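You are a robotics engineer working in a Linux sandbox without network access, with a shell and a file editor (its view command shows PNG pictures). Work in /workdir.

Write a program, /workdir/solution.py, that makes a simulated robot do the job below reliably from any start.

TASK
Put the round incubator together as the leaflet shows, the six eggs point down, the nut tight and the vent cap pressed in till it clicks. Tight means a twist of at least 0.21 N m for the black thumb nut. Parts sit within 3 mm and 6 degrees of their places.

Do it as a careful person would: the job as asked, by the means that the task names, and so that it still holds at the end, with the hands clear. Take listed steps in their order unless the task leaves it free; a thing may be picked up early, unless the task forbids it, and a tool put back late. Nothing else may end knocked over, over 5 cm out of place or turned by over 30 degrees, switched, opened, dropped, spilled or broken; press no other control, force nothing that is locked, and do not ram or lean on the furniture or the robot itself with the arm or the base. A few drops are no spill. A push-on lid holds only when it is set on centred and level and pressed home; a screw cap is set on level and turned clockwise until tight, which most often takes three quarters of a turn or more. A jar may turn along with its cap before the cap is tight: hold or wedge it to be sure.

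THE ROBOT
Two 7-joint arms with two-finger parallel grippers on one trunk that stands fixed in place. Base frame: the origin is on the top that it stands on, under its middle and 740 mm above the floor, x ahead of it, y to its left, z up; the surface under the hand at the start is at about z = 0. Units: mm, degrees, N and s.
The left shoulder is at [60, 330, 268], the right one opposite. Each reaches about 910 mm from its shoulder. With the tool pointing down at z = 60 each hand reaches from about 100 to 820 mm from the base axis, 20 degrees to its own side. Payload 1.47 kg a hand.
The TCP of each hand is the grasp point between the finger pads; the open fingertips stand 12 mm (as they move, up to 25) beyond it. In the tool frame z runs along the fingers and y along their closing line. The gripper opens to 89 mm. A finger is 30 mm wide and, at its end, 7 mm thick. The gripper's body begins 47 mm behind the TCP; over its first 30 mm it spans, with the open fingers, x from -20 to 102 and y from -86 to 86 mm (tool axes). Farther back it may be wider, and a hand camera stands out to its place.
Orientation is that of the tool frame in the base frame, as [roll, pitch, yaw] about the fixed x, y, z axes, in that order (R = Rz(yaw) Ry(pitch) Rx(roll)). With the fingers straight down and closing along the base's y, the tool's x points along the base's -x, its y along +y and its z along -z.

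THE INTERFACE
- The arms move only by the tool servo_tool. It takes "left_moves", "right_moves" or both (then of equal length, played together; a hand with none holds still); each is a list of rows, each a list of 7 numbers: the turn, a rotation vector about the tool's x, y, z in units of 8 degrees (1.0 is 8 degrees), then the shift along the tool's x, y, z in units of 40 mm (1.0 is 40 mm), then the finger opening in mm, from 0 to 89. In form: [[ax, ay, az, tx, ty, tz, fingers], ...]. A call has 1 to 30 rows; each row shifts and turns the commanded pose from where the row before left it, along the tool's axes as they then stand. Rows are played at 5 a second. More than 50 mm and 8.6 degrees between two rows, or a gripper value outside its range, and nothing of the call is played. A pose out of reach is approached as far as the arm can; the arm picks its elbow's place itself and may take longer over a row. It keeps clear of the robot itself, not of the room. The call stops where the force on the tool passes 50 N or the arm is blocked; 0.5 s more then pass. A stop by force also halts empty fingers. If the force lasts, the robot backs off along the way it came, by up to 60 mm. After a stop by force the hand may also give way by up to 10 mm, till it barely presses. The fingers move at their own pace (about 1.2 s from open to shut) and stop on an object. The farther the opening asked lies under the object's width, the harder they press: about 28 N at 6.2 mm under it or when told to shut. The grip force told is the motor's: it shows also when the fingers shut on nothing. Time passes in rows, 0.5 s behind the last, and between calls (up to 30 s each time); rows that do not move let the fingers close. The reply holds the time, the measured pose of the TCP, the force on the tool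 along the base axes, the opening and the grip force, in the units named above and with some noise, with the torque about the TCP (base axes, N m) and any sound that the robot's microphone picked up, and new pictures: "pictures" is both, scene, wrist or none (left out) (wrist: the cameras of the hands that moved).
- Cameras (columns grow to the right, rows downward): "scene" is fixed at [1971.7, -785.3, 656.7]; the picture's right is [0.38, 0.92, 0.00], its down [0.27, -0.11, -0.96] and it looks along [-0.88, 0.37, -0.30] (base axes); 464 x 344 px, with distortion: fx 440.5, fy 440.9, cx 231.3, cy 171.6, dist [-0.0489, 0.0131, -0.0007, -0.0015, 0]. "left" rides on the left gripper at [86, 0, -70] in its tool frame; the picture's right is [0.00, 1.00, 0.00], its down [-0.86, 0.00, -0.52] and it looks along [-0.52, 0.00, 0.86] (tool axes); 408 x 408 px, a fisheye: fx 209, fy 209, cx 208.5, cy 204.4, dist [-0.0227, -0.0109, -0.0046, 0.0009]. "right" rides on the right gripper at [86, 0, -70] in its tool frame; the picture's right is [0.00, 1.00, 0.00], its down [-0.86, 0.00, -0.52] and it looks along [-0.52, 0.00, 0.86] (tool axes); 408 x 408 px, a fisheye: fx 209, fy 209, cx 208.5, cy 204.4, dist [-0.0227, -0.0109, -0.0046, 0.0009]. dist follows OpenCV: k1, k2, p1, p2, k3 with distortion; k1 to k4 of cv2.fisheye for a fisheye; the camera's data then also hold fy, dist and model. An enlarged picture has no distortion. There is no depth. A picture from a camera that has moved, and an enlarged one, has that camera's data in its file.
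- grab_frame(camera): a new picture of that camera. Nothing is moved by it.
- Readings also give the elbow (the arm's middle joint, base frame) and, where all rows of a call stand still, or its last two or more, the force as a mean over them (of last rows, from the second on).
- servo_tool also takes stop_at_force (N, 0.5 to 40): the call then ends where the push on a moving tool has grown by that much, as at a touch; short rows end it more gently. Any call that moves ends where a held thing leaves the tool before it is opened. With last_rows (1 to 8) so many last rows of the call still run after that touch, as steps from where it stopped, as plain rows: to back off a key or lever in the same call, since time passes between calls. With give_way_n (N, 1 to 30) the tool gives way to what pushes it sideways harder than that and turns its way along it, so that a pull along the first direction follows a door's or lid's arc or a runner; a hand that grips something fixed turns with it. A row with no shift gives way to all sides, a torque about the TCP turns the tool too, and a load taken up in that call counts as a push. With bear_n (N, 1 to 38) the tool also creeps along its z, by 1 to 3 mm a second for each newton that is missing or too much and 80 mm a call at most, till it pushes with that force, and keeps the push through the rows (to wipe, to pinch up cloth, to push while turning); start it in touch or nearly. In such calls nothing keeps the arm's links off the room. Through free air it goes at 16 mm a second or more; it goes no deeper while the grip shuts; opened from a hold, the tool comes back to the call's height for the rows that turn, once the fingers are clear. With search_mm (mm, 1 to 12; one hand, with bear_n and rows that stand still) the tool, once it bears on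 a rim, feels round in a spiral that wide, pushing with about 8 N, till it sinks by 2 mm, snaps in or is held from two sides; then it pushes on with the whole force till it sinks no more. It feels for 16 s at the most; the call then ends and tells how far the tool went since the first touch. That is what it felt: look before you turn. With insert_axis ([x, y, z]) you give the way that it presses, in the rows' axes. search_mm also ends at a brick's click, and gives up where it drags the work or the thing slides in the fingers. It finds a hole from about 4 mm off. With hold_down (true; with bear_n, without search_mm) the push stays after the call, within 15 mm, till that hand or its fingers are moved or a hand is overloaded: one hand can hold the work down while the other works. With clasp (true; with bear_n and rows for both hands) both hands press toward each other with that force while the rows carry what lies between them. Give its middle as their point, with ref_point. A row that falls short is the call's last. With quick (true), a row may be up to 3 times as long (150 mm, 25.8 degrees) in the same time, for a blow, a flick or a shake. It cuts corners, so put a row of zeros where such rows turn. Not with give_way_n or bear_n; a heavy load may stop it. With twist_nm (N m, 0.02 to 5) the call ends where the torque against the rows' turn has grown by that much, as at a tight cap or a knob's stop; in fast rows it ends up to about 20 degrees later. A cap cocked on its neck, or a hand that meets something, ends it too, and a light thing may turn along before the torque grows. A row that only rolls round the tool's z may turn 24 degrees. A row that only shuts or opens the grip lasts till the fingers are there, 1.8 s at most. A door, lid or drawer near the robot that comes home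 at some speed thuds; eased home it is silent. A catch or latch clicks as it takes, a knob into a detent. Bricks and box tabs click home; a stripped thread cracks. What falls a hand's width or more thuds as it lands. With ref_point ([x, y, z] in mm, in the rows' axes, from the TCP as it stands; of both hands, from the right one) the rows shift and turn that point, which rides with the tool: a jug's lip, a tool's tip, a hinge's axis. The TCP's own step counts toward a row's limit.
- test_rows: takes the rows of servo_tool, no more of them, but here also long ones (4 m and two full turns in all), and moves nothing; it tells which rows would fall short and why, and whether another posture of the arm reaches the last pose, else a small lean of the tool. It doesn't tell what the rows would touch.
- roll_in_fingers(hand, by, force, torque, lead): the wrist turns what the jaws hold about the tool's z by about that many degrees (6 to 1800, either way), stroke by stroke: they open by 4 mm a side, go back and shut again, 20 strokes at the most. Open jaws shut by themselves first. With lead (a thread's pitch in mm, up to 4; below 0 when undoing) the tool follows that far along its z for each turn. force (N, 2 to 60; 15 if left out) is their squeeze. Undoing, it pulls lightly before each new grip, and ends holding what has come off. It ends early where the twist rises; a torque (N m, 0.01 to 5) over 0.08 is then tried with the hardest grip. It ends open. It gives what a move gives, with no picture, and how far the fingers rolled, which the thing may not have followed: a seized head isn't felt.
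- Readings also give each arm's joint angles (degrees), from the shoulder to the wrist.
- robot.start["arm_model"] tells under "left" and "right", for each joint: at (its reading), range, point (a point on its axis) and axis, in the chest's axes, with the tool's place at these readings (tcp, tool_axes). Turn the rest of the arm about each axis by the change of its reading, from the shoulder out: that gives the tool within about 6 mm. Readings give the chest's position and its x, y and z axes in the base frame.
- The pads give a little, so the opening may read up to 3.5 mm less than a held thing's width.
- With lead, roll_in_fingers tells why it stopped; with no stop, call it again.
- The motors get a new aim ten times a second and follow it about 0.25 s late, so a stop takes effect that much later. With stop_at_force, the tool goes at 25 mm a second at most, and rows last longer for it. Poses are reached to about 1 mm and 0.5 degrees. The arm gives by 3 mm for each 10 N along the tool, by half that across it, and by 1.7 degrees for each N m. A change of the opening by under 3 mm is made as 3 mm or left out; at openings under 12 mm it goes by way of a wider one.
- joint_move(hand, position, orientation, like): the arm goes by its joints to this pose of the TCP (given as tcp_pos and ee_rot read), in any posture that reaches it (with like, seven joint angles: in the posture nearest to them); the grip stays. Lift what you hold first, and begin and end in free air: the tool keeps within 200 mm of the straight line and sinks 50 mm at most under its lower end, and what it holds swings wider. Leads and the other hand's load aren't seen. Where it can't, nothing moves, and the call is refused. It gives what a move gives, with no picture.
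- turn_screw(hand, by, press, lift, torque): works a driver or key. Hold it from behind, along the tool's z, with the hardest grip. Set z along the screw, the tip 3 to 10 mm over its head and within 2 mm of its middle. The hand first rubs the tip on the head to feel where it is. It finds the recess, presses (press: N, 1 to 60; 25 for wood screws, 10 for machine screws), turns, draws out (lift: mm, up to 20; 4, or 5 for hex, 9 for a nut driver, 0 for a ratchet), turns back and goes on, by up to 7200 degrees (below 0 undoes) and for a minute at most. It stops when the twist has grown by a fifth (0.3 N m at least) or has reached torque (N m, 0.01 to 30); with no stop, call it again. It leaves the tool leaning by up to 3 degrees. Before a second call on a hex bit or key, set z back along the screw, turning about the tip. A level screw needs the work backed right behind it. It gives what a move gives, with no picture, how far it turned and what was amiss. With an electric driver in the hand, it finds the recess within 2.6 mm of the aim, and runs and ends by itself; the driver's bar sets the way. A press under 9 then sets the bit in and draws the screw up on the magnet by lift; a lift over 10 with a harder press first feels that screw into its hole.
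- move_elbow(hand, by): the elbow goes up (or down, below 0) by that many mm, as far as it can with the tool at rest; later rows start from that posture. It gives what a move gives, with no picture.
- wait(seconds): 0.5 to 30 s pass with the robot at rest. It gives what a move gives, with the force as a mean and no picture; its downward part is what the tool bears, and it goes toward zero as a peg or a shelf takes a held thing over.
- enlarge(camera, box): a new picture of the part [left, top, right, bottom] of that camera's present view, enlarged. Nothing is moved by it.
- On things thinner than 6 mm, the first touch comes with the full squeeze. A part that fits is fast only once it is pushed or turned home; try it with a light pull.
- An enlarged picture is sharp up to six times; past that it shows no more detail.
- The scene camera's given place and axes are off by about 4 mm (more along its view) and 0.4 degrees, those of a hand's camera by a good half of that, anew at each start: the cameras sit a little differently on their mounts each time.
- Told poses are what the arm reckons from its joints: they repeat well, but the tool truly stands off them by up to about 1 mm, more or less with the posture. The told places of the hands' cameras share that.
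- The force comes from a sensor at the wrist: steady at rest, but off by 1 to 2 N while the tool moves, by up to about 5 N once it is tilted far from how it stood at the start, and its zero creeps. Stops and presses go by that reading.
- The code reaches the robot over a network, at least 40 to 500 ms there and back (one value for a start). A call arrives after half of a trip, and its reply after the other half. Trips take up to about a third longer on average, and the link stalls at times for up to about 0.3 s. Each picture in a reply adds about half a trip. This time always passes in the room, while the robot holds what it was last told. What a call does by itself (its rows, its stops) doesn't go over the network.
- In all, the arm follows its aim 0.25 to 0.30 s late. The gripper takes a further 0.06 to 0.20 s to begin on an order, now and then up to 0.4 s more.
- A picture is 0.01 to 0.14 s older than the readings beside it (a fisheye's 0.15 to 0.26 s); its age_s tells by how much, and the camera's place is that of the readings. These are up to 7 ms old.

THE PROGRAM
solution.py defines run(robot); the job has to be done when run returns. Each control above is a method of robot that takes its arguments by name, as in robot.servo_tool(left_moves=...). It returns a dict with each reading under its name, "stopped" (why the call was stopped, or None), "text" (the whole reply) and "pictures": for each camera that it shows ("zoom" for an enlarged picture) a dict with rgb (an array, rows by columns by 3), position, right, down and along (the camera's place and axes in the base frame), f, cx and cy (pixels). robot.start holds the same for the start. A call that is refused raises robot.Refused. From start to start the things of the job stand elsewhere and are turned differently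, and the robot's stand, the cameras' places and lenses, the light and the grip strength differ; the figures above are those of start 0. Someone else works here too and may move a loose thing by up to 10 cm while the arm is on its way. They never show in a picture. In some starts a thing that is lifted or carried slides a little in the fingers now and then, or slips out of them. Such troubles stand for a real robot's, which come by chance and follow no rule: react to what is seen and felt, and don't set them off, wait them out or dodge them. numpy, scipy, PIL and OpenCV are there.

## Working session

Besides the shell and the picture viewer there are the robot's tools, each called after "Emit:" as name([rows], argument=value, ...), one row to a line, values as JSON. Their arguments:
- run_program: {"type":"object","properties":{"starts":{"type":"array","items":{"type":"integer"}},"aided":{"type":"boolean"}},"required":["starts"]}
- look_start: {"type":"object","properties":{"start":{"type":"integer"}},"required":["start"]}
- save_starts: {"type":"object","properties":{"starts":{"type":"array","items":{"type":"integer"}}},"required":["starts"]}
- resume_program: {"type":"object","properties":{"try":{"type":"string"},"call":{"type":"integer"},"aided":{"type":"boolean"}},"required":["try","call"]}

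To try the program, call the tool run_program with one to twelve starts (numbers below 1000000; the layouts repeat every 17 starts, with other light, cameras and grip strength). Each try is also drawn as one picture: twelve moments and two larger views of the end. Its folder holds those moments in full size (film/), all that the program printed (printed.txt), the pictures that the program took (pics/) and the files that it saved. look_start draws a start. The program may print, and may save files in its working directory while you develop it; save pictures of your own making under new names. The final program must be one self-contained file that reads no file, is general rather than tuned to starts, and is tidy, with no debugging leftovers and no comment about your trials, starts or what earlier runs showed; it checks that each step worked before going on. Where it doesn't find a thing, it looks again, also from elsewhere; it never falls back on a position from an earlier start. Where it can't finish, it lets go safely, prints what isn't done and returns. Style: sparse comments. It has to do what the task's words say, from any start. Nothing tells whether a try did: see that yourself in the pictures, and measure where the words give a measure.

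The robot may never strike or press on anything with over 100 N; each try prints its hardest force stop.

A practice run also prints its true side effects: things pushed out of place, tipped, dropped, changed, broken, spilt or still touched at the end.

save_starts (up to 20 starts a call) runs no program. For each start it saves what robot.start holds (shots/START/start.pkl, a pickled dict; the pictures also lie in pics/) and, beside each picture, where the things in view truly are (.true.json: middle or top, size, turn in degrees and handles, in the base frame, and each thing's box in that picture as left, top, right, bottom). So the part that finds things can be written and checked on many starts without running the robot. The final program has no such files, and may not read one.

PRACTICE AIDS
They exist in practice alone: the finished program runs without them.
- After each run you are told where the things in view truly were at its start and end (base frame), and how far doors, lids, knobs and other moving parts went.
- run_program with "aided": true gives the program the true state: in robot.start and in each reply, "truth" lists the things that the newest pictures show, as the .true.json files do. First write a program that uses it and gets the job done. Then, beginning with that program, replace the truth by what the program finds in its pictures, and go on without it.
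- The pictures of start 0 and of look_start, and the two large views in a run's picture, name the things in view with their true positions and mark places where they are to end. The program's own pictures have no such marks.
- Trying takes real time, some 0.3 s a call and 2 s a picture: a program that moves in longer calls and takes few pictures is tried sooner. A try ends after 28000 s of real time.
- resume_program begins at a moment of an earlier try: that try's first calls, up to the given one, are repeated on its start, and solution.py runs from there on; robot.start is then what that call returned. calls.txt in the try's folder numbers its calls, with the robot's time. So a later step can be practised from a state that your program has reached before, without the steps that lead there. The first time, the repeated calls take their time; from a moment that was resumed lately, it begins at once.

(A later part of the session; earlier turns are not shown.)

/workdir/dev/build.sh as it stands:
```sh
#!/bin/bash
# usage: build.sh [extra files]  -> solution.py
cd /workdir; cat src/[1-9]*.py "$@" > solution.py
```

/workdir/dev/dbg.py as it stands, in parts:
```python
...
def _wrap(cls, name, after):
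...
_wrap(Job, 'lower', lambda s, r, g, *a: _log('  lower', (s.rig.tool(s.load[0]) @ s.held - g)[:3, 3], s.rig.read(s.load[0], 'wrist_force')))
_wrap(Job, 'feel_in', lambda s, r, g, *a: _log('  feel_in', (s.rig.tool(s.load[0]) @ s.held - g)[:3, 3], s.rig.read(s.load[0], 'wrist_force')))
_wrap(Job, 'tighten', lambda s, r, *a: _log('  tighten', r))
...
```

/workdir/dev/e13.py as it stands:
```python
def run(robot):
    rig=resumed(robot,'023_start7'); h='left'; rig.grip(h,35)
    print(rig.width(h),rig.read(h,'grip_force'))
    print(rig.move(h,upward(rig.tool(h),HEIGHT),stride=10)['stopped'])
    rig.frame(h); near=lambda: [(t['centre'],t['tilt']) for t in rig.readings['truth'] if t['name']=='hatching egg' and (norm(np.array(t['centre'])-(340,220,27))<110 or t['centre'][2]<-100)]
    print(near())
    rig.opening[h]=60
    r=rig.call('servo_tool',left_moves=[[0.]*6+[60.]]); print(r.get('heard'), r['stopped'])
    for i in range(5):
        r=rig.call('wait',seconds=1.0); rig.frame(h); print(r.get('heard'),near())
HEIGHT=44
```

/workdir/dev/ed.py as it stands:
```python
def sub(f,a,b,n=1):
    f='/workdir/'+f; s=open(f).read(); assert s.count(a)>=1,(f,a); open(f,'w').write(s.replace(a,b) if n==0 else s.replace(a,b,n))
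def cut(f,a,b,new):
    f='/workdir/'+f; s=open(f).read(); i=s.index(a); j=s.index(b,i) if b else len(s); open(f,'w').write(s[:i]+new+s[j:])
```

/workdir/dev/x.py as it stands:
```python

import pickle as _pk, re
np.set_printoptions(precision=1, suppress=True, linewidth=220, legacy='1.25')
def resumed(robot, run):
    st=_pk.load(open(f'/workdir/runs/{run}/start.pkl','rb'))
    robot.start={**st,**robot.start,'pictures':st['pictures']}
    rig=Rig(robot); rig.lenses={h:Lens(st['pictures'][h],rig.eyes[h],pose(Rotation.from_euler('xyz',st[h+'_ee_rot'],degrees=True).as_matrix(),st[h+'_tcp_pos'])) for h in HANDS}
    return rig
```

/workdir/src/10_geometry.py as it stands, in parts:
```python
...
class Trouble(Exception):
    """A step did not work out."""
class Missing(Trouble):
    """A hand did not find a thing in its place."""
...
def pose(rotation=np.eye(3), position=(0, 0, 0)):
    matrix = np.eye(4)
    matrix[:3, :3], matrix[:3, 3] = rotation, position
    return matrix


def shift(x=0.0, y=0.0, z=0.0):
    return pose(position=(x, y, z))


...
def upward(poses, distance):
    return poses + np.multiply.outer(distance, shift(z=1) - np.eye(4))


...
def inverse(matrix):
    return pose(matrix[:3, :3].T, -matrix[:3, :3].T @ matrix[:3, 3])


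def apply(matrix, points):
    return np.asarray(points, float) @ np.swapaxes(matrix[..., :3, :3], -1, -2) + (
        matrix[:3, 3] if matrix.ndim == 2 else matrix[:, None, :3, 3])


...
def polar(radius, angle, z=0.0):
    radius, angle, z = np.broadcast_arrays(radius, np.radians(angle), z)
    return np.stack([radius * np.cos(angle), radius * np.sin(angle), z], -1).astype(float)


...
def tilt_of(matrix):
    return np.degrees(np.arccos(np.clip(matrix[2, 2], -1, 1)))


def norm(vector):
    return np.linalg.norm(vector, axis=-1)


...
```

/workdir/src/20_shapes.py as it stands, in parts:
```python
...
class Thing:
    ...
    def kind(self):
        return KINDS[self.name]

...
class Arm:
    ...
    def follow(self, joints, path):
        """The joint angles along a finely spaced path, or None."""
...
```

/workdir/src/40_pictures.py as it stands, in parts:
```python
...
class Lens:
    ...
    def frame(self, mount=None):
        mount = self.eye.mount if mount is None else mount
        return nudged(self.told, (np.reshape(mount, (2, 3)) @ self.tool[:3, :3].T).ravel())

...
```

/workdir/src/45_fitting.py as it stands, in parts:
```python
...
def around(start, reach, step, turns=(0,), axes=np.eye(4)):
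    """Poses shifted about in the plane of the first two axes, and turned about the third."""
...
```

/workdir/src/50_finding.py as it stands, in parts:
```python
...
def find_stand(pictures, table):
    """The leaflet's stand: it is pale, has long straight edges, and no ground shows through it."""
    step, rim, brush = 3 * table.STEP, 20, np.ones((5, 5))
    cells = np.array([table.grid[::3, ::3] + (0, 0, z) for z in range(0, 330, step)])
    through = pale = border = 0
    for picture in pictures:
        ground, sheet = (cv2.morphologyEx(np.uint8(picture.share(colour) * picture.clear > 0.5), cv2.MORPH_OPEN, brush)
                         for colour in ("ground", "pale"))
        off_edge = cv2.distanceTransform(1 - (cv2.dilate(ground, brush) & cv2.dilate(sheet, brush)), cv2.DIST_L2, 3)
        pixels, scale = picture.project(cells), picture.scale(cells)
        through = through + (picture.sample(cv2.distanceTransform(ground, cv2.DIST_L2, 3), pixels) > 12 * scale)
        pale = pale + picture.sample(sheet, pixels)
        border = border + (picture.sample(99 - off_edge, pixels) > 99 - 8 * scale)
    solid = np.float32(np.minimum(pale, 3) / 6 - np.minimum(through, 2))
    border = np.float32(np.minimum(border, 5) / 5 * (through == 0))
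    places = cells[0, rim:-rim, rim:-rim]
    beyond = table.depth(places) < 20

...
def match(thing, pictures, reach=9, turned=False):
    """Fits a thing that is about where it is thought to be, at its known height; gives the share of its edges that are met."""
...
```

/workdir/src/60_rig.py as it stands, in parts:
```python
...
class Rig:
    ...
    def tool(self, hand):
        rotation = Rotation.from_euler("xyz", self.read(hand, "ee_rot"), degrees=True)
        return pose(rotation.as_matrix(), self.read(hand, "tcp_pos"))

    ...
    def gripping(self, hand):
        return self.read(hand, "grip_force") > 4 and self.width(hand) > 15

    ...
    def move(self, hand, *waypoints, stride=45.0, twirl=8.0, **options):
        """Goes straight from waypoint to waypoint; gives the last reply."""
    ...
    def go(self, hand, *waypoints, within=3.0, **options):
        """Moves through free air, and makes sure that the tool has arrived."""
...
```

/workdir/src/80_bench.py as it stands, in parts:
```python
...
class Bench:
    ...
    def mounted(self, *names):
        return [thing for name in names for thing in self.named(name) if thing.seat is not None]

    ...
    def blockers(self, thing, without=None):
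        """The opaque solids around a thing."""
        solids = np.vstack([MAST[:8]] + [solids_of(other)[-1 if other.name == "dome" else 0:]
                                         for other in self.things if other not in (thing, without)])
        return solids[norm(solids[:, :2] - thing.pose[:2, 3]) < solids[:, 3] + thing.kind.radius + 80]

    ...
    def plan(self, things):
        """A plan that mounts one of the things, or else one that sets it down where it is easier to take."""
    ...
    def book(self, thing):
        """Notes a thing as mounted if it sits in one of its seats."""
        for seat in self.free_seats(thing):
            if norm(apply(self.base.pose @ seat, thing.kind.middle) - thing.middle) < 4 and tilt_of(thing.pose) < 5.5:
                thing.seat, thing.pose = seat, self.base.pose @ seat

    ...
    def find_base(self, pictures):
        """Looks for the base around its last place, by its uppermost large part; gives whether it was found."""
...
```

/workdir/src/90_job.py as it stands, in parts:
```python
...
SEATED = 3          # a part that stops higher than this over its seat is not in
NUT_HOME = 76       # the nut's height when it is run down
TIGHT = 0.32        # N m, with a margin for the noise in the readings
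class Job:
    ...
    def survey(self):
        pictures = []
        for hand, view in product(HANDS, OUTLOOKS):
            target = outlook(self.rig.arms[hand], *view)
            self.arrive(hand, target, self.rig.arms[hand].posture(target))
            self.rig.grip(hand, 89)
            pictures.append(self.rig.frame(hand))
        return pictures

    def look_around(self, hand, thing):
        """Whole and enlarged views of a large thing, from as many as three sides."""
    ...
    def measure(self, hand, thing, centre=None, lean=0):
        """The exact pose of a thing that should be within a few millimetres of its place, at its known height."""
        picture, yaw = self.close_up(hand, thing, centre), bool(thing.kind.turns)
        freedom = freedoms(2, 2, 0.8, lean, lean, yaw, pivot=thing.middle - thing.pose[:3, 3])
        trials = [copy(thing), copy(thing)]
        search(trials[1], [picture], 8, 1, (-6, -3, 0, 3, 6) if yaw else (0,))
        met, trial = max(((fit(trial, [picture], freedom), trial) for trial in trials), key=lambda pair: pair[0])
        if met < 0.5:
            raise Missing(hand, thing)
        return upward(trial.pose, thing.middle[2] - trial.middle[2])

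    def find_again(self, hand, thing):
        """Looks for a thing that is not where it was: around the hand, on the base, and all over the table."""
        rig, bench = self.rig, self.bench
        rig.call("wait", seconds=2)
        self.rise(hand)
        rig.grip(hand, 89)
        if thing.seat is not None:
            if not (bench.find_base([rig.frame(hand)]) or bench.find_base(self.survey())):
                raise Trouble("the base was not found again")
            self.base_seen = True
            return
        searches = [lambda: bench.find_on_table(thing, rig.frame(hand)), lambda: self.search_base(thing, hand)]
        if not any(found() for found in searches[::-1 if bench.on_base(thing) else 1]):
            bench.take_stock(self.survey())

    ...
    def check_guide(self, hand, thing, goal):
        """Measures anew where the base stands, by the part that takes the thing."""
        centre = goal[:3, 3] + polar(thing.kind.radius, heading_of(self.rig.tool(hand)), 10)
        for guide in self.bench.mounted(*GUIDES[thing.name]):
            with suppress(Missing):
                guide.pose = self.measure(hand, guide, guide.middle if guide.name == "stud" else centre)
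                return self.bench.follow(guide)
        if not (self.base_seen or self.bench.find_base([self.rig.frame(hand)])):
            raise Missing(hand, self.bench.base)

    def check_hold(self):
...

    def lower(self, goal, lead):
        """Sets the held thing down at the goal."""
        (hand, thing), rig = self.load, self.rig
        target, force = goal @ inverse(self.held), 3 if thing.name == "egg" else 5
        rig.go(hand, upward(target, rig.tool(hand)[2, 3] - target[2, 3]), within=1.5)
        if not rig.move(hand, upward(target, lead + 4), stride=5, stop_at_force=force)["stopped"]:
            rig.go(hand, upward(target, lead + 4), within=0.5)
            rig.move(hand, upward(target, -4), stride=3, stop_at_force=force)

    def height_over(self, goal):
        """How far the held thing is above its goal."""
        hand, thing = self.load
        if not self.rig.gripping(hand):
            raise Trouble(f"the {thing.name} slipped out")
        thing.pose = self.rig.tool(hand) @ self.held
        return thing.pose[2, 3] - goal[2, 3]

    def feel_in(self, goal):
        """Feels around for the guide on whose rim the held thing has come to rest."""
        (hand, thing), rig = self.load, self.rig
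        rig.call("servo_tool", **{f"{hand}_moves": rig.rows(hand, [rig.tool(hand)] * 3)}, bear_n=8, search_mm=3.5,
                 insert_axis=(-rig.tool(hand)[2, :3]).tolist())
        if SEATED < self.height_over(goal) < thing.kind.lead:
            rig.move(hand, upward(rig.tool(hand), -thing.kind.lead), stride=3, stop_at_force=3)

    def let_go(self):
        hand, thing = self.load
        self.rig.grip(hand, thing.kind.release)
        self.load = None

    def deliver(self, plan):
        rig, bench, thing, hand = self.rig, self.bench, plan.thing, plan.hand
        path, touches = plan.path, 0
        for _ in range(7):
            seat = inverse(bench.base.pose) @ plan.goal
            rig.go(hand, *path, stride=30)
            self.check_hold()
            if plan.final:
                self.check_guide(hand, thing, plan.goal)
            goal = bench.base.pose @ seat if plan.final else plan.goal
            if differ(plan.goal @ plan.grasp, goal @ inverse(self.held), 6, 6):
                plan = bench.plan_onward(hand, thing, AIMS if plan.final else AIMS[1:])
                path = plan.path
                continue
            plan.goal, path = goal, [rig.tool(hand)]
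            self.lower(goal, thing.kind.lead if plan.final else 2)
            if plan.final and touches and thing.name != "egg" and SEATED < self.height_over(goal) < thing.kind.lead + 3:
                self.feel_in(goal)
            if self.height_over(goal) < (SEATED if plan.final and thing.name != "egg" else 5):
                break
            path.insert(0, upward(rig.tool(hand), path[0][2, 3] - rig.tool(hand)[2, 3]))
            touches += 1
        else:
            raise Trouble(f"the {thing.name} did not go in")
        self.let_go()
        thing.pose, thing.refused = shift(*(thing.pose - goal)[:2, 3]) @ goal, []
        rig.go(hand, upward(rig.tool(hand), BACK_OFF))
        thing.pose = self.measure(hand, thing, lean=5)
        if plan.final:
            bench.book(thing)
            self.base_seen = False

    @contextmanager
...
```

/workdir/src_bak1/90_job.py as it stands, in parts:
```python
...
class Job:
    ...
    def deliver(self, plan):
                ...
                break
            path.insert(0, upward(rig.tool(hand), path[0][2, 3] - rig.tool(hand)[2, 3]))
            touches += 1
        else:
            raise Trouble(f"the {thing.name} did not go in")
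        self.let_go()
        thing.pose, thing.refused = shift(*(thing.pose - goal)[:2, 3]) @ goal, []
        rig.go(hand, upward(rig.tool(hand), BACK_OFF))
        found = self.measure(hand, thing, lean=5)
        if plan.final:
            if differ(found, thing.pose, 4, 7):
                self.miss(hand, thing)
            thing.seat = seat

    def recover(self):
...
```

```bash
cd /workdir && grep -n "left the tool" -B8 -A22 runs/029_start2/log.txt | cut -c1-230; echo; grep -n "PLAN carousel" -A45 runs/029_start7/log.txt | cut -c1-200 | head -75
```

```text
79- 490.6 #196   tighten True
80- 497.2 #200   find_base True [481.1  43.2   0. ] tilt 0.0 yaw 89.8
81- 497.2 #200   find_again nut [481.1  43.2  76.3] tilt 0.0 yaw 89.8
82- 497.2 #200 PLAN egg right [ 518.  -100.1    0. ] tilt 0.0 yaw 0.0 lean 0 heading 45 -> [452.  -7.  46.] tilt 0.0 yaw -0.2 final
83- 505.6 #205   examine egg 0.94 [ 517.7 -100.     0. ] tilt 0.0 yaw 0.0 moved [-0.27  0.08  0.  ]
84- 510.4 #208   measure egg [0.93 0.93] [ 517.7 -100.    -0. ] tilt 0.0 yaw 0.0 moved [-0.04 -0.07 -0.  ]
85- 512.8 #209       truth hatching egg [519.0, -98.0, 28.0] tilt 2 yaw -22.0
86- 512.8 #209   take True 41.4 16.5
87: 515.5 #210     servo_tool {} stopped: stopped in row 9 (right hand): the held thing left the tool heard: crash
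88- 515.5 #210       truth hatching egg [-1198.0, 8898.0, -60713.0] tilt 5 yaw -24.0
89: 515.5 #210 !! mount the right hand did not get through: stopped in row 9 (right hand): the held thing left the tool; the commanded pose is now the measured one
90- 539.0 #227   any_way egg 0.41 from [335.14 191.16  93.48] middle [338.5  190.96  88.5 ] [325.7 208.   71.1] tilt 50.8 yaw 20.2
91- 539.0 #227   find_on_base egg False [451.6 -43.9  75.6] tilt 0.4 yaw 0.2
92- 539.0 #228   examine egg 0.37 [378.1 -74.8  18.2] tilt 84.0 yaw 76.9 moved [-25.59  -5.95  18.24]
93- 539.0 #228   find_on_table egg False [451.6 -43.9  75.6] tilt 0.4 yaw 0.2
94- 590.3 #267 stock [('base', [481.0, 43.0], 0), ('carousel', [481.0, 43.0], 0), ('pot', [481.0, 95.0], 0), ('pot', [526.0, 17.0], 0), ('pot', [436.0, 17.0], 0), ('nut', [481.0, 43.0], 0), ('stud', [481.0, 43.0], 0), ('dome', [25
95- 590.3 #267   find_again egg [451.6 -43.9  75.6] tilt 0.4 yaw 0.2
96- 590.3 #267 PLAN egg right [445.7 -75.7   0. ] tilt 0.0 yaw 0.0 lean 0 heading 75 -> [452.  -7.  46.] tilt 0.0 yaw -30.2 final
97- 600.4 #271   examine egg 0.47 [430.3 -69.4  18.2] tilt 84.0 yaw -74.1 moved [-15.42   6.37  18.24]
98- 600.4 #271 !! take the egg is not where it was expected
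99- 608.1 #275   examine egg 0.54 [427.  -73.5  18.2] tilt 84.0 yaw 54.1 moved [-21.97  -2.82  18.24]
100- 608.1 #275   find_on_table egg True [427.  -73.5  18.2] tilt 84.0 yaw 54.1
101- 608.1 #275   find_again egg [427.  -73.5  18.2] tilt 84.0 yaw 54.1
102- 608.1 #275 PLAN egg left [256.7  59.3   0. ] tilt 0.0 yaw 0.0 lean 0 heading -60 -> [423.1  43.4  46. ] tilt 0.0 yaw 14.8 final
103- 617.2 #280   examine egg 0.94 [257.8  59.1   3.9] tilt 0.8 yaw 0.0 moved [ 1.08 -0.2   3.85]
104- 622.0 #283   measure egg [0.86 0.86] [257.6  59.6   3.9] tilt 0.8 yaw 0.0 moved [-0.15  0.47  0.  ]
105- 624.6 #284   take True 41.4 17.0
106- 628.2 #285       truth hatching egg [423.0, 45.0, 105.0] tilt 1 yaw -165.0
107- 628.2 #286   hold [0.9] [ 0.19 -0.36 -0.   -0.    0.04  0.  ] width 41.4
108- 628.2 #287   measure carousel [0.94 0.94] [480.5  44.2  42. ] tilt 0.0 yaw 119.9 moved [-0.61  1.08  0.  ]
109- 632.3 #289       truth hatching egg [421.0, 45.0, 90.0] tilt 1 yaw -164.0
110- 638.2 #293     servo_tool {'stop_at_force': 3} stopped: stopped in row 8 (left hand): touch heard: None
111- 638.2 #293       truth hatching egg [422.0, 45.0, 73.0] tilt 0 yaw -164.0

45: 222.4 #133 PLAN carousel left [613.5  30.4   0. ] tilt 0.0 yaw -4.9 lean 0 heading -35 -> [380.4  44.   42. ] tilt 0.0 yaw -0.0 final
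46- 235.8 #138   examine carousel 0.89 [614.   28.5   0. ] tilt 0.0 yaw -4.9 moved [ 0.51 -1.83  0.  ]
47- 240.8 #141   measure carousel [0.92 0.92] [613.7  28.6   0. ] tilt 0.0 yaw -4.9 moved [-0.28  0.05  0.  ]
48- 243.7 #142   take True 29.6 21.1
49- 248.5 #143       truth egg carousel [379.0, 45.0, 118.0] tilt 0 yaw -180.0
50- 248.5 #144   hold [0.9] [ 0.12  0.51  0.   -0.   -0.04 -0.08] width 29.6
51- 248.5 #145   measure base [0.72 0.71] [381.4  44.7   0. ] tilt 0.0 yaw 89.9 moved [1.03 0.74 0.  ]
52- 250.9 #146       truth egg carousel [381.0, 47.0, 117.0] tilt 0 yaw -180.0
53- 254.4 #148       truth egg carousel [381.0, 46.0, 90.0] tilt 0 yaw 180.0
54- 260.2 #152     servo_tool {'stop_at_force': 5} stopped: stopped in row 5 (left hand): touch heard: None
55- 260.2 #152       truth egg carousel [381.0, 46.0, 84.0] tilt 1 yaw -180.0
56- 260.2 #152   lower [ 0.07  0.2  24.7 ] [-0.3 -0.1 -1.8]
57- 261.8 #154   hold [0.89] [-0.54  0.3   0.   -0.   -0.9   0.08] width 29.6
58- 261.8 #155   measure base [0.77 0.72] [381.2  44.6   0. ] tilt 0.0 yaw 89.8 moved [-0.23 -0.17  0.  ]
59- 272.2 #161     servo_tool {'stop_at_force': 5} stopped: stopped in row 5 (left hand): touch heard: None
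60- 272.2 #161   lower [ 0.27 -0.52 24.68] [-0.3 -0.1 -1.6]
61- 289.9 #162       truth round incubator base [371.0, 53.0, 46.0] tilt 0 yaw 178.0
62- 289.9 #162       truth water pot [326.0, 21.0, 27.0] tilt 0 yaw 76.0
63- 289.9 #162       truth water pot [374.0, 97.0, 27.0] tilt 0 yaw -113.0
64- 289.9 #162       truth water pot [415.0, 18.0, 27.0] tilt 0 yaw 159.0
65- 289.9 #162       truth egg carousel [371.0, 46.0, 59.0] tilt 0 yaw 179.0
66- 289.9 #162   feel_in [-9.66 -0.39 -0.72] [ 4.3 -1.3  9. ]
67- 294.8 #166   measure carousel [0.9 0.9] [371.   44.5  42. ] tilt 0.1 yaw -1.4 moved [-0.53  0.32  0.  ]
68- 294.8 #166   book carousel False
69: 294.8 #166 PLAN carousel left [371.   44.5  42. ] tilt 0.1 yaw -1.4 lean 0 heading -31 -> [381.2  44.6  42. ] tilt 0.0 yaw -0.2 final
70- 299.4 #169   examine carousel 0.92 [371.1  44.7  41.1] tilt 0.1 yaw -1.4 moved [ 0.1   0.21 -0.85]
71- 304.3 #172   measure carousel [0.92 0.92] [370.9  44.4  41.1] tilt 0.1 yaw -1.4 moved [-0.19 -0.29  0.  ]
72- 307.0 #173   take True 29.6 20.8
73- 308.8 #175   hold [0.91] [ 0.06  1.    0.    0.    0.12 -0.03] width 29.6
74- 308.8 #176   measure FAILED base [0.22 0.28]
75- 308.8 #177   find_base False [381.2  44.6   0. ] tilt 0.0 yaw 89.8
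76- 308.8 #177 !! mount the base is not where it was expected
77- 308.8 #177   ONWARD [640.  60.   0.] tilt 0.0 yaw 0.0 relay
78- 320.4 #178       truth egg carousel [640.0, 61.0, 67.0] tilt 0 yaw 180.0
79- 320.4 #179   hold [0.86] [ 0.29  0.14 -0.   -0.   -0.04  0.03] width 29.6
80- 325.8 #181       truth egg carousel [640.0, 60.0, 23.0] tilt 0 yaw 180.0
81- 331.4 #185     servo_tool {'stop_at_force': 5} stopped: stopped in row 5 (left hand): touch heard: None
82- 331.4 #185       truth egg carousel [641.0, 61.0, 17.0] tilt 0 yaw 180.0
83- 331.4 #185   lower [ 0.98 -0.09 -0.96] [-0.4  0.3  0.3]
84- 334.2 #188   measure carousel [0.88 0.88] [641.   60.5   0. ] tilt 0.1 yaw -0.1 moved [0.01 0.6  0.  ]
85- 342.0 #192   find_base True [371.9  44.5   0. ] tilt 0.0 yaw 92.2
86- 342.0 #192   find_again base [371.9  44.5   0. ] tilt 0.0 yaw 92.2
87: 342.0 #192 PLAN carousel left [641.   60.5   0. ] tilt 0.1 yaw -0.1 lean 0 heading -30 -> [371.9  44.5  42. ] tilt 0.0 yaw 2.2 final
88- 351.9 #196   examine carousel 0.92 [640.7  60.4   0. ] tilt 0.0 yaw -0.1 moved [-0.31 -0.08 -0.  ]
89- 356.8 #199   measure carousel [0.93 0.93] [640.7  60.3   0. ] tilt 0.0 yaw -0.0 moved [ 0.04 -0.1   0.  ]
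90- 359.7 #200   take True 29.6 20.6
91- 364.9 #201       truth egg carousel [371.0, 45.0, 117.0] tilt 0 yaw -177.0
92- 364.9 #202   hold [0.9] [ 0.26  0.96 -0.   -0.   -0.01  0.09] width 29.6
93- 364.9 #203   measure base [0.72 0.72] [371.9  44.7  -0. ] tilt 0.0 yaw 98.3 moved [-0.01  0.17 -0.  ]
94- 364.9 #203   ONWARD [371.9  44.7  42. ] tilt 0.0 yaw 8.3 final
95- 369.6 #205   hold [0.9] [-0.21  0.18 -0.    0.    0.02  0.01] width 29.6
96- 369.6 #206   measure base [0.71 0.71] [371.9  44.8  -0. ] tilt 0.0 yaw 98.3 moved [ 0.01  0.12 -0.  ]
97- 374.2 #208       truth egg carousel [371.0, 46.0, 90.0] tilt 0 yaw -172.0
98- 379.9 #212     servo_tool {'stop_at_force': 5} stopped: stopped in row 5 (left hand): touch heard: None
99- 379.9 #212       truth egg carousel [371.0, 46.0, 83.0] tilt 1 yaw -172.0
100- 379.9 #212   lower [-0.41 -0.52 24.2 ] [-0.2  0.2 -0.8]
101- 381.6 #214   hold [0.9] [-0.51  0.12 -0.   -0.   -0.79 -0.11] width 29.6
102- 381.6 #215   measure base [0.75 0.73] [372.   44.8   0. ] tilt 0.0 yaw 98.3 moved [ 0.11 -0.    0.  ]
103- 391.8 #221     servo_tool {'stop_at_force': 5} stopped: stopped in row 5 (left hand): touch heard: None
104- 391.8 #221   lower [-0.27 -0.81 24.49] [-0.9  0.3 -0.6]
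105- 400.5 #222     servo_tool {'bear_n': 8, 'search_mm': 3.5, 'insert_axis': [-0.017452406437283515, 0.006980197018203812, 0.999823329573348]} stopped: stopped in row 3 (left hand): it sank and bears
106- 400.5 #222       truth round incubator base [369.0, 51.0, 46.0] tilt 0 yaw 178.0
107- 400.5 #222       truth water pot [324.0, 19.0, 27.0] tilt 0 yaw 75.0
108- 400.5 #222       truth water pot [372.0, 95.0, 27.0] tilt 0 yaw -113.0
109- 400.5 #222       truth water pot [413.0, 16.0, 27.0] tilt 0 yaw 159.0
110- 400.5 #222       truth egg carousel [371.0, 42.0, 82.0] tilt 9 yaw -173.0
111- 401.9 #223     servo_tool {'stop_at_force': 3} stopped: stopped in row 3 (left hand): touch heard: None
112- 401.9 #223   feel_in [-0.48 -4.26 22.78] [-2.  -1.6  1. ]
113- 403.5 #224       truth egg carousel [372.0, 48.0, 118.0] tilt 9 yaw -171.0
114- 403.5 #225   hold [0.24 0.86] [-2.34 -0.11  0.78  0.02 -8.53  0.29] width 29.6
115- 403.5 #226   measure base [0.68 0.68] [369.7  42.9   0. ] tilt 0.0 yaw 98.3 moved [-2.26 -1.94  0.  ]
116- 403.5 #226   ONWARD [369.7  42.9  42. ] tilt 0.0 yaw 8.3 final
117- 408.8 #228   hold [0.89] [-0.44 -0.01 -0.07  0.   -0.03 -0.04] width 29.6
118- 408.8 #229   measure base [0.85 0.93] [368.4  42.6  -0. ] tilt 0.0 yaw 98.7 moved [-1.33 -0.3  -0.  ]
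119- 411.1 #230       truth egg carousel [368.0, 44.0, 119.0] tilt 0 yaw -171.0
```

```bash
cd /workdir && sed -i 's/^HEIGHT=44/HEIGHT=53/' dev/e13.py && dev/build.sh dev/x.py dev/e13.py; grep -n "PLAN carousel" -A110 runs/029_start7/log.txt | cut -c1-180 | sed -n '76,125p' | grep -v "water pot"
```

```text
120- 413.4 #231       truth egg carousel [368.0, 43.0, 91.0] tilt 0 yaw -171.0
121- 419.1 #235     servo_tool {'stop_at_force': 5} stopped: stopped in row 6 (left hand): touch heard: None
122- 419.1 #235       truth egg carousel [369.0, 44.0, 83.0] tilt 0 yaw -171.0
123- 419.1 #235   lower [ 0.42 -0.09 22.78] [-0.5  0.3  0.5]
124- 436.6 #236       truth round incubator base [371.0, 58.0, 46.0] tilt 0 yaw -179.0
128- 436.6 #236       truth egg carousel [372.0, 50.0, 76.0] tilt 5 yaw -176.0
129- 437.8 #237     servo_tool {'stop_at_force': 3} stopped: stopped in row 2 (left hand): touch heard: None
130- 437.8 #237   feel_in [ 4.84  5.32 15.27] [-0.2  0.6  0.1]
131- 439.6 #238       truth round incubator base [368.0, 61.0, 46.0] tilt 0 yaw -178.0
135- 439.6 #238       truth egg carousel [369.0, 44.0, 121.0] tilt 7 yaw -172.0
136- 439.6 #239   hold [0.43 0.86] [-2.3  -0.07 -0.86  0.04 -5.98  0.5 ] width 29.6
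137- 439.6 #240   measure base [0.23 0.97] [368.1  51.5  -0. ] tilt 0.0 yaw 102.4 moved [-0.31  8.96 -0.  ]
138- 439.6 #240   ONWARD [368.1  51.5  42. ] tilt 0.0 yaw 12.4 final
139- 444.8 #241       truth egg carousel [368.0, 53.0, 120.0] tilt 0 yaw -167.0
140- 444.8 #242   hold [0.88] [-0.05 -0.18 -0.01  0.   -0.01 -0.08] width 29.6
141- 444.8 #243   measure base [0.68 0.68] [368.2  51.8  -0. ] tilt 0.0 yaw 102.7 moved [ 0.09  0.23 -0.  ]
142- 450.8 #246       truth egg carousel [368.0, 52.0, 92.0] tilt 0 yaw -167.0
143- 456.6 #250     servo_tool {'stop_at_force': 5} stopped: stopped in row 6 (left hand): touch heard: None
144- 456.6 #250       truth egg carousel [368.0, 53.0, 83.0] tilt 0 yaw -167.0
145- 456.6 #250   lower [ 0.38 -0.11 22.58] [-0.3  1.1  0.4]
146- 465.9 #251     servo_tool {'bear_n': 8, 'search_mm': 3.5, 'insert_axis': [-0.2706004459758636, 0.0033604213070877118, 0.9626858813789171]} stopped: stopped in row 3 (left hand
147- 465.9 #251       truth round incubator base [364.0, 59.0, 46.0] tilt 0 yaw -179.0
151- 465.9 #251       truth egg carousel [366.0, 51.0, 83.0] tilt 5 yaw -168.0
152- 467.2 #252     servo_tool {'stop_at_force': 3} stopped: stopped in row 2 (left hand): touch heard: None
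153- 467.2 #252   feel_in [-1.22 -2.28 22.25] [-0.4  0.8  0.4]
154- 467.2 #252 !! mount the carousel did not go in
155- 467.2 #252   ONWARD [620.  80.   0.] tilt 0.0 yaw 15.0 relay
156- 476.7 #253       truth egg carousel [619.0, 81.0, 67.0] tilt 6 yaw -165.0
157- 476.7 #254   hold [0.42 0.85] [-1.92  0.54 -0.92  0.01 -6.37  0.13] width 29.6
158- 476.7 #254   ONWARD [620.  80.   0.] tilt 0.0 yaw 15.0 relay
159- 479.7 #255       truth egg carousel [620.0, 82.0, 66.0] tilt 0 yaw -165.0
160- 479.7 #256   hold [0.87] [ 0.42  0.06  0.17  0.   -0.01  0.02] width 29.6
161- 484.4 #258       truth egg carousel [620.0, 81.0, 24.0] tilt 0 yaw -165.0
162- 490.1 #262     servo_tool {'stop_at_force': 5} stopped: stopped in row 5 (left hand): touch heard: None
163- 490.1 #262       truth egg carousel [621.0, 82.0, 17.0] tilt 0 yaw -165.0
164- 490.1 #262   lower [ 1.35  0.3  -1.25] [-0.7  0.4  0.4]
165- 492.9 #265   measure carousel [0.91 0.91] [620.7  80.9   0. ] tilt 0.1 yaw 15.0 moved [-0.64  0.59  0.  ]
166: 492.9 #265 PLAN carousel left [620.7  80.9   0. ] tilt 0.1 yaw 15.0 lean 0 heading -15 -> [368.2  51.8  42. ] tilt 0.0 yaw 12.7 final
167- 499.6 #268   examine carousel 0.92 [620.7  80.7   0. ] tilt 0.0 yaw 15.0 moved [-0.05 -0.15 -0.  ]
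168- 505.7 #271   measure carousel [0.93 0.93] [620.8  80.6   0. ] tilt 0.0 yaw 15.0 moved [ 0.16 -0.19  0.  ]
169- 508.4 #272   take True 29.6 19.8
```

Emit:
resume_program(try="023_start7", call=225, aided=true)

```text
start 7: the program ran to its end; ended at 540 s after 14 calls; force stops 0; side effects: ri hatch0 broken; picture: runs/030_start7/film.png
truly, at the start (base frame, mm): round incubator base middle [380.0, 53.0, 46.0], turned -180.0 degrees; water pot middle [760.0, 37.0, 13.0], turned 32.0 degrees; water pot middle [414.0, 212.0, 13.0], turned -80.0 degrees; water pot middle [553.0, 299.0, 13.0], turned -170.0 degrees; egg carousel middle [614.0, 30.0, 17.0], turned 175.0 degrees; hatching egg middle [339.0, 223.0, 27.0], turned -148.0 degrees; hatching egg middle [145.0, 67.0, 31.0], turned -180.0 degrees; hatching egg middle [442.0, -123.0, 27.0], turned 70.0 degrees; hatching egg middle [499.0, 212.0, 27.0], turned -81.0 degrees; hatching egg middle [226.0, 244.0, 27.0], turned -68.0 degrees; hatching egg middle [62.0, 184.0, 27.0], turned 136.0 degrees; clear dome middle [166.0, -86.0, 48.0], turned 178.0 degrees; black thumb nut middle [741.0, 206.0, 9.0], turned -134.0 degrees; vent cap middle [846.0, 8.0, 13.0], turned -7.0 degrees; leaflet middle [400.0, -331.0, 133.0], turned 180.0 degrees; hatching egg holder middle [145.0, 100.0, 13.0], turned -180.0 degrees
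truly, at the end (base frame, mm): round incubator base middle [380.0, 54.0, 46.0], turned 179.0 degrees; egg carousel middle [380.0, 46.0, 59.0], turned 179.0 degrees; hatching egg middle [-1304.0, 5892.0, -60714.0], turned -154.0 degrees; hatching egg middle [145.0, 67.0, 31.0], turned -180.0 degrees; hatching egg middle [442.0, -123.0, 27.0], turned 70.0 degrees; hatching egg middle [499.0, 212.0, 27.0], turned -81.0 degrees; hatching egg middle [226.0, 244.0, 27.0], turned -68.0 degrees; hatching egg middle [62.0, 184.0, 27.0], turned 136.0 degrees; clear dome middle [166.0, -86.0, 48.0], turned 178.0 degrees; black thumb nut middle [380.0, 46.0, 85.0], turned -170.0 degrees; vent cap middle [846.0, 8.0, 13.0], turned -7.0 degrees; hatching egg holder middle [145.0, 100.0, 13.0], turned -180.0 degrees; leaflet middle [400.0, -331.0, 133.0], turned 180.0 degrees
40.3 19.5
None
[([338.0, 222.0, 80.0], 2)]
crash None
None [([-1304.0, 5892.0, -60714.0], 16)]
None [([-1304.0, 5892.0, -60714.0], 16)]
None [([-1304.0, 5892.0, -60714.0], 16)]
None [([-1304.0, 5892.0, -60714.0], 16)]
None [([-1304.0, 5892.0, -60714.0], 16)]
```

```bash
cd /workdir/dev && python - <<'EOF'
from ed import *
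cut('src/90_job.py','    def lower(','    def let_go','''    def height_over(self, goal):
        """How far the held thing is above its goal."""
        hand, thing = self.load
        if not self.rig.gripping(hand):
            raise Trouble(f"the {thing.name} slipped out")
        thing.pose = self.rig.tool(hand) @ self.held
        return thing.pose[2, 3] - goal[2, 3]

    def lower(self, goal, lead):
        """Sets the held thing down at the goal; where it meets the rim of its guide, it tries places close around."""
        (hand, thing), rig = self.load, self.rig
        target, gently = goal @ inverse(self.held), {"stop_at_force": 3 if thing.name == "egg" else 4.5}
        rig.go(hand, upward(target, rig.tool(hand)[2, 3] - target[2, 3]), within=1.5)
        if not rig.move(hand, upward(target, lead + 4), stride=5, **gently)["stopped"]:
            rig.go(hand, upward(target, lead + 4), within=0.5)
            rig.move(hand, upward(target, -4), stride=3, **gently)
        for aside in PECKS:
            height = self.height_over(goal)
            if thing.name == "egg" or not SEATED < height < lead + 3:
                break
            aim = shift(*aside) @ target
            rig.move(hand, upward(rig.tool(hand), 3), upward(aim, height + 3), upward(aim, -4), stride=2.2, **gently)

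''')
sub('src/90_job.py','''            if plan.final and touches and thing.name != "egg" and SEATED < self.height_over(goal) < thing.kind.lead + 3:
                self.feel_in(goal)
''','')
sub('src/90_job.py','''            touches += 1
''','')
sub('src/90_job.py','''        path, touches = plan.path, 0
        for _ in range(7):''','''        path = plan.path
        for _ in range(5):''')
sub('src/90_job.py','''NUT_HOME = 76 ''','''PECKS = [*polar(0.8, range(0, 360, 60)), *polar(1.6, range(0, 360, 30))]
NUT_HOME = 76 ''')
sub('src/90_job.py','''        thing.pose = self.measure(hand, thing, lean=5)
        if plan.final:
            bench.book(thing)
            self.base_seen = False
''','''        found = self.measure(hand, thing, lean=5)
        if norm(apply(found, thing.kind.middle) - thing.middle) > 4 or tilt_of(found @ inverse(thing.pose)) > 5.5:
            raise Missing(hand, thing)
        if plan.final:
            thing.seat, self.base_seen = seat, False
''')
sub('src/90_job.py','''(-6, -3, 0, 3, 6) if yaw else (0,))''','''(-6, -3, 0, 3, 6) if thing.name == "carousel" else (0,))''')
sub('src/90_job.py','''                raise Trouble("the base was not found again")
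            self.base_seen = True
''','''                raise Trouble("the base was not found again")
            if not bench.mounted("carousel") and (pictures := self.look_around(hand, bench.base)):
                match(bench.base, pictures, turned=True)
                bench.follow(bench.base)
            self.base_seen = True
''')
sub('src/90_job.py','''        if not (self.base_seen or self.bench.find_base([self.rig.frame(hand)])):
            raise Missing(hand, self.bench.base)
''','''        if not self.base_seen:
            self.bench.find_base([self.rig.frame(hand)])
            raise Missing(hand, self.bench.base)
''')
sub('src/90_job.py','''                    break
        return pictures
''','''                    break
        for picture in pictures:
            picture.blockers = self.bench.blockers(thing)
        return pictures
''')
sub('dev/dbg.py',"_wrap(Job, 'feel_in'","#_wrap(Job, 'feel_in'")
EOF
cd ..; dev/build.sh dev/dbg.py; grep -n "!!" runs/029_start[09]/log.txt; grep -n "the egg is not" -B8 -A10 runs/029_start9/log.txt | cut -c1-200
```

```text
runs/029_start0/log.txt:185: 761.0 #359 !! take the left arm cannot go the planned way
runs/029_start9/log.txt:38: 170.7 #118 !! take the right arm cannot go the planned way
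runs/029_start9/log.txt:111: 527.2 #243 !! take the egg is not where it was expected
103- 514.4 #235   measure egg [0.94 0.94] [ 478.8 -199.    46. ] tilt 2.3 yaw 3.2 moved [-1.32 -0.23  0.02]
104- 514.4 #235   book egg True
105- 514.4 #235 PLAN egg right [510.3  28.3   0. ] tilt 0.0 yaw 0.0 lean 0 heading 45 -> [ 424.7 -114.9   46. ] tilt 0.0 yaw 3.2 final
106- 522.8 #240   examine egg 0.95 [508.3  26.2   0. ] tilt 0.0 yaw 0.0 moved [-1.98 -2.11  0.  ]
107- 524.1 #241     servo_tool {} stopped: None heard: thud
108- 524.1 #241       truth hatching egg [445.0, 56.0, 26.0] tilt 49 yaw -145.0
109- 527.2 #242       truth hatching egg [431.0, 62.0, 21.0] tilt 84 yaw -120.0
110- 527.2 #243   measure FAILED egg [0.22 0.21]
111: 527.2 #243 !! take the egg is not where it was expected
112- 535.0 #248   examine egg 0.91 [454.6  50.   18.2] tilt 84.0 yaw 61.8 moved [ 25.61 -14.91  18.24]
113- 535.0 #248   find_on_table egg True [454.6  50.   18.2] tilt 84.0 yaw 61.8
114- 535.0 #248   find_again egg [454.6  50.   18.2] tilt 84.0 yaw 61.8
115- 535.0 #248 PLAN egg right [526.  95.   0.] tilt 0.0 yaw 0.0 lean 0 heading 45 -> [ 424.7 -114.9   46. ] tilt 0.0 yaw 3.2 final
116- 539.5 #252   examine egg 0.93 [524.7  92.8   0. ] tilt 0.0 yaw 0.0 moved [-1.35 -2.21  0.  ]
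117- 543.6 #255   measure egg [0.95 0.95] [523.9  92.6  -0. ] tilt 0.0 yaw 0.0 moved [-0.76 -0.15 -0.  ]
118- 545.8 #256       truth hatching egg [525.0, 93.0, 28.0] tilt 2 yaw 95.0
119- 545.8 #256   take True 41.0 17.6
120- 549.8 #257       truth hatching egg [426.0, -115.0, 105.0] tilt 2 yaw 99.0
121- 549.8 #258   hold [0.82] [ 0.31  0.08  0.    0.   -0.06 -0.  ] width 41.0
```

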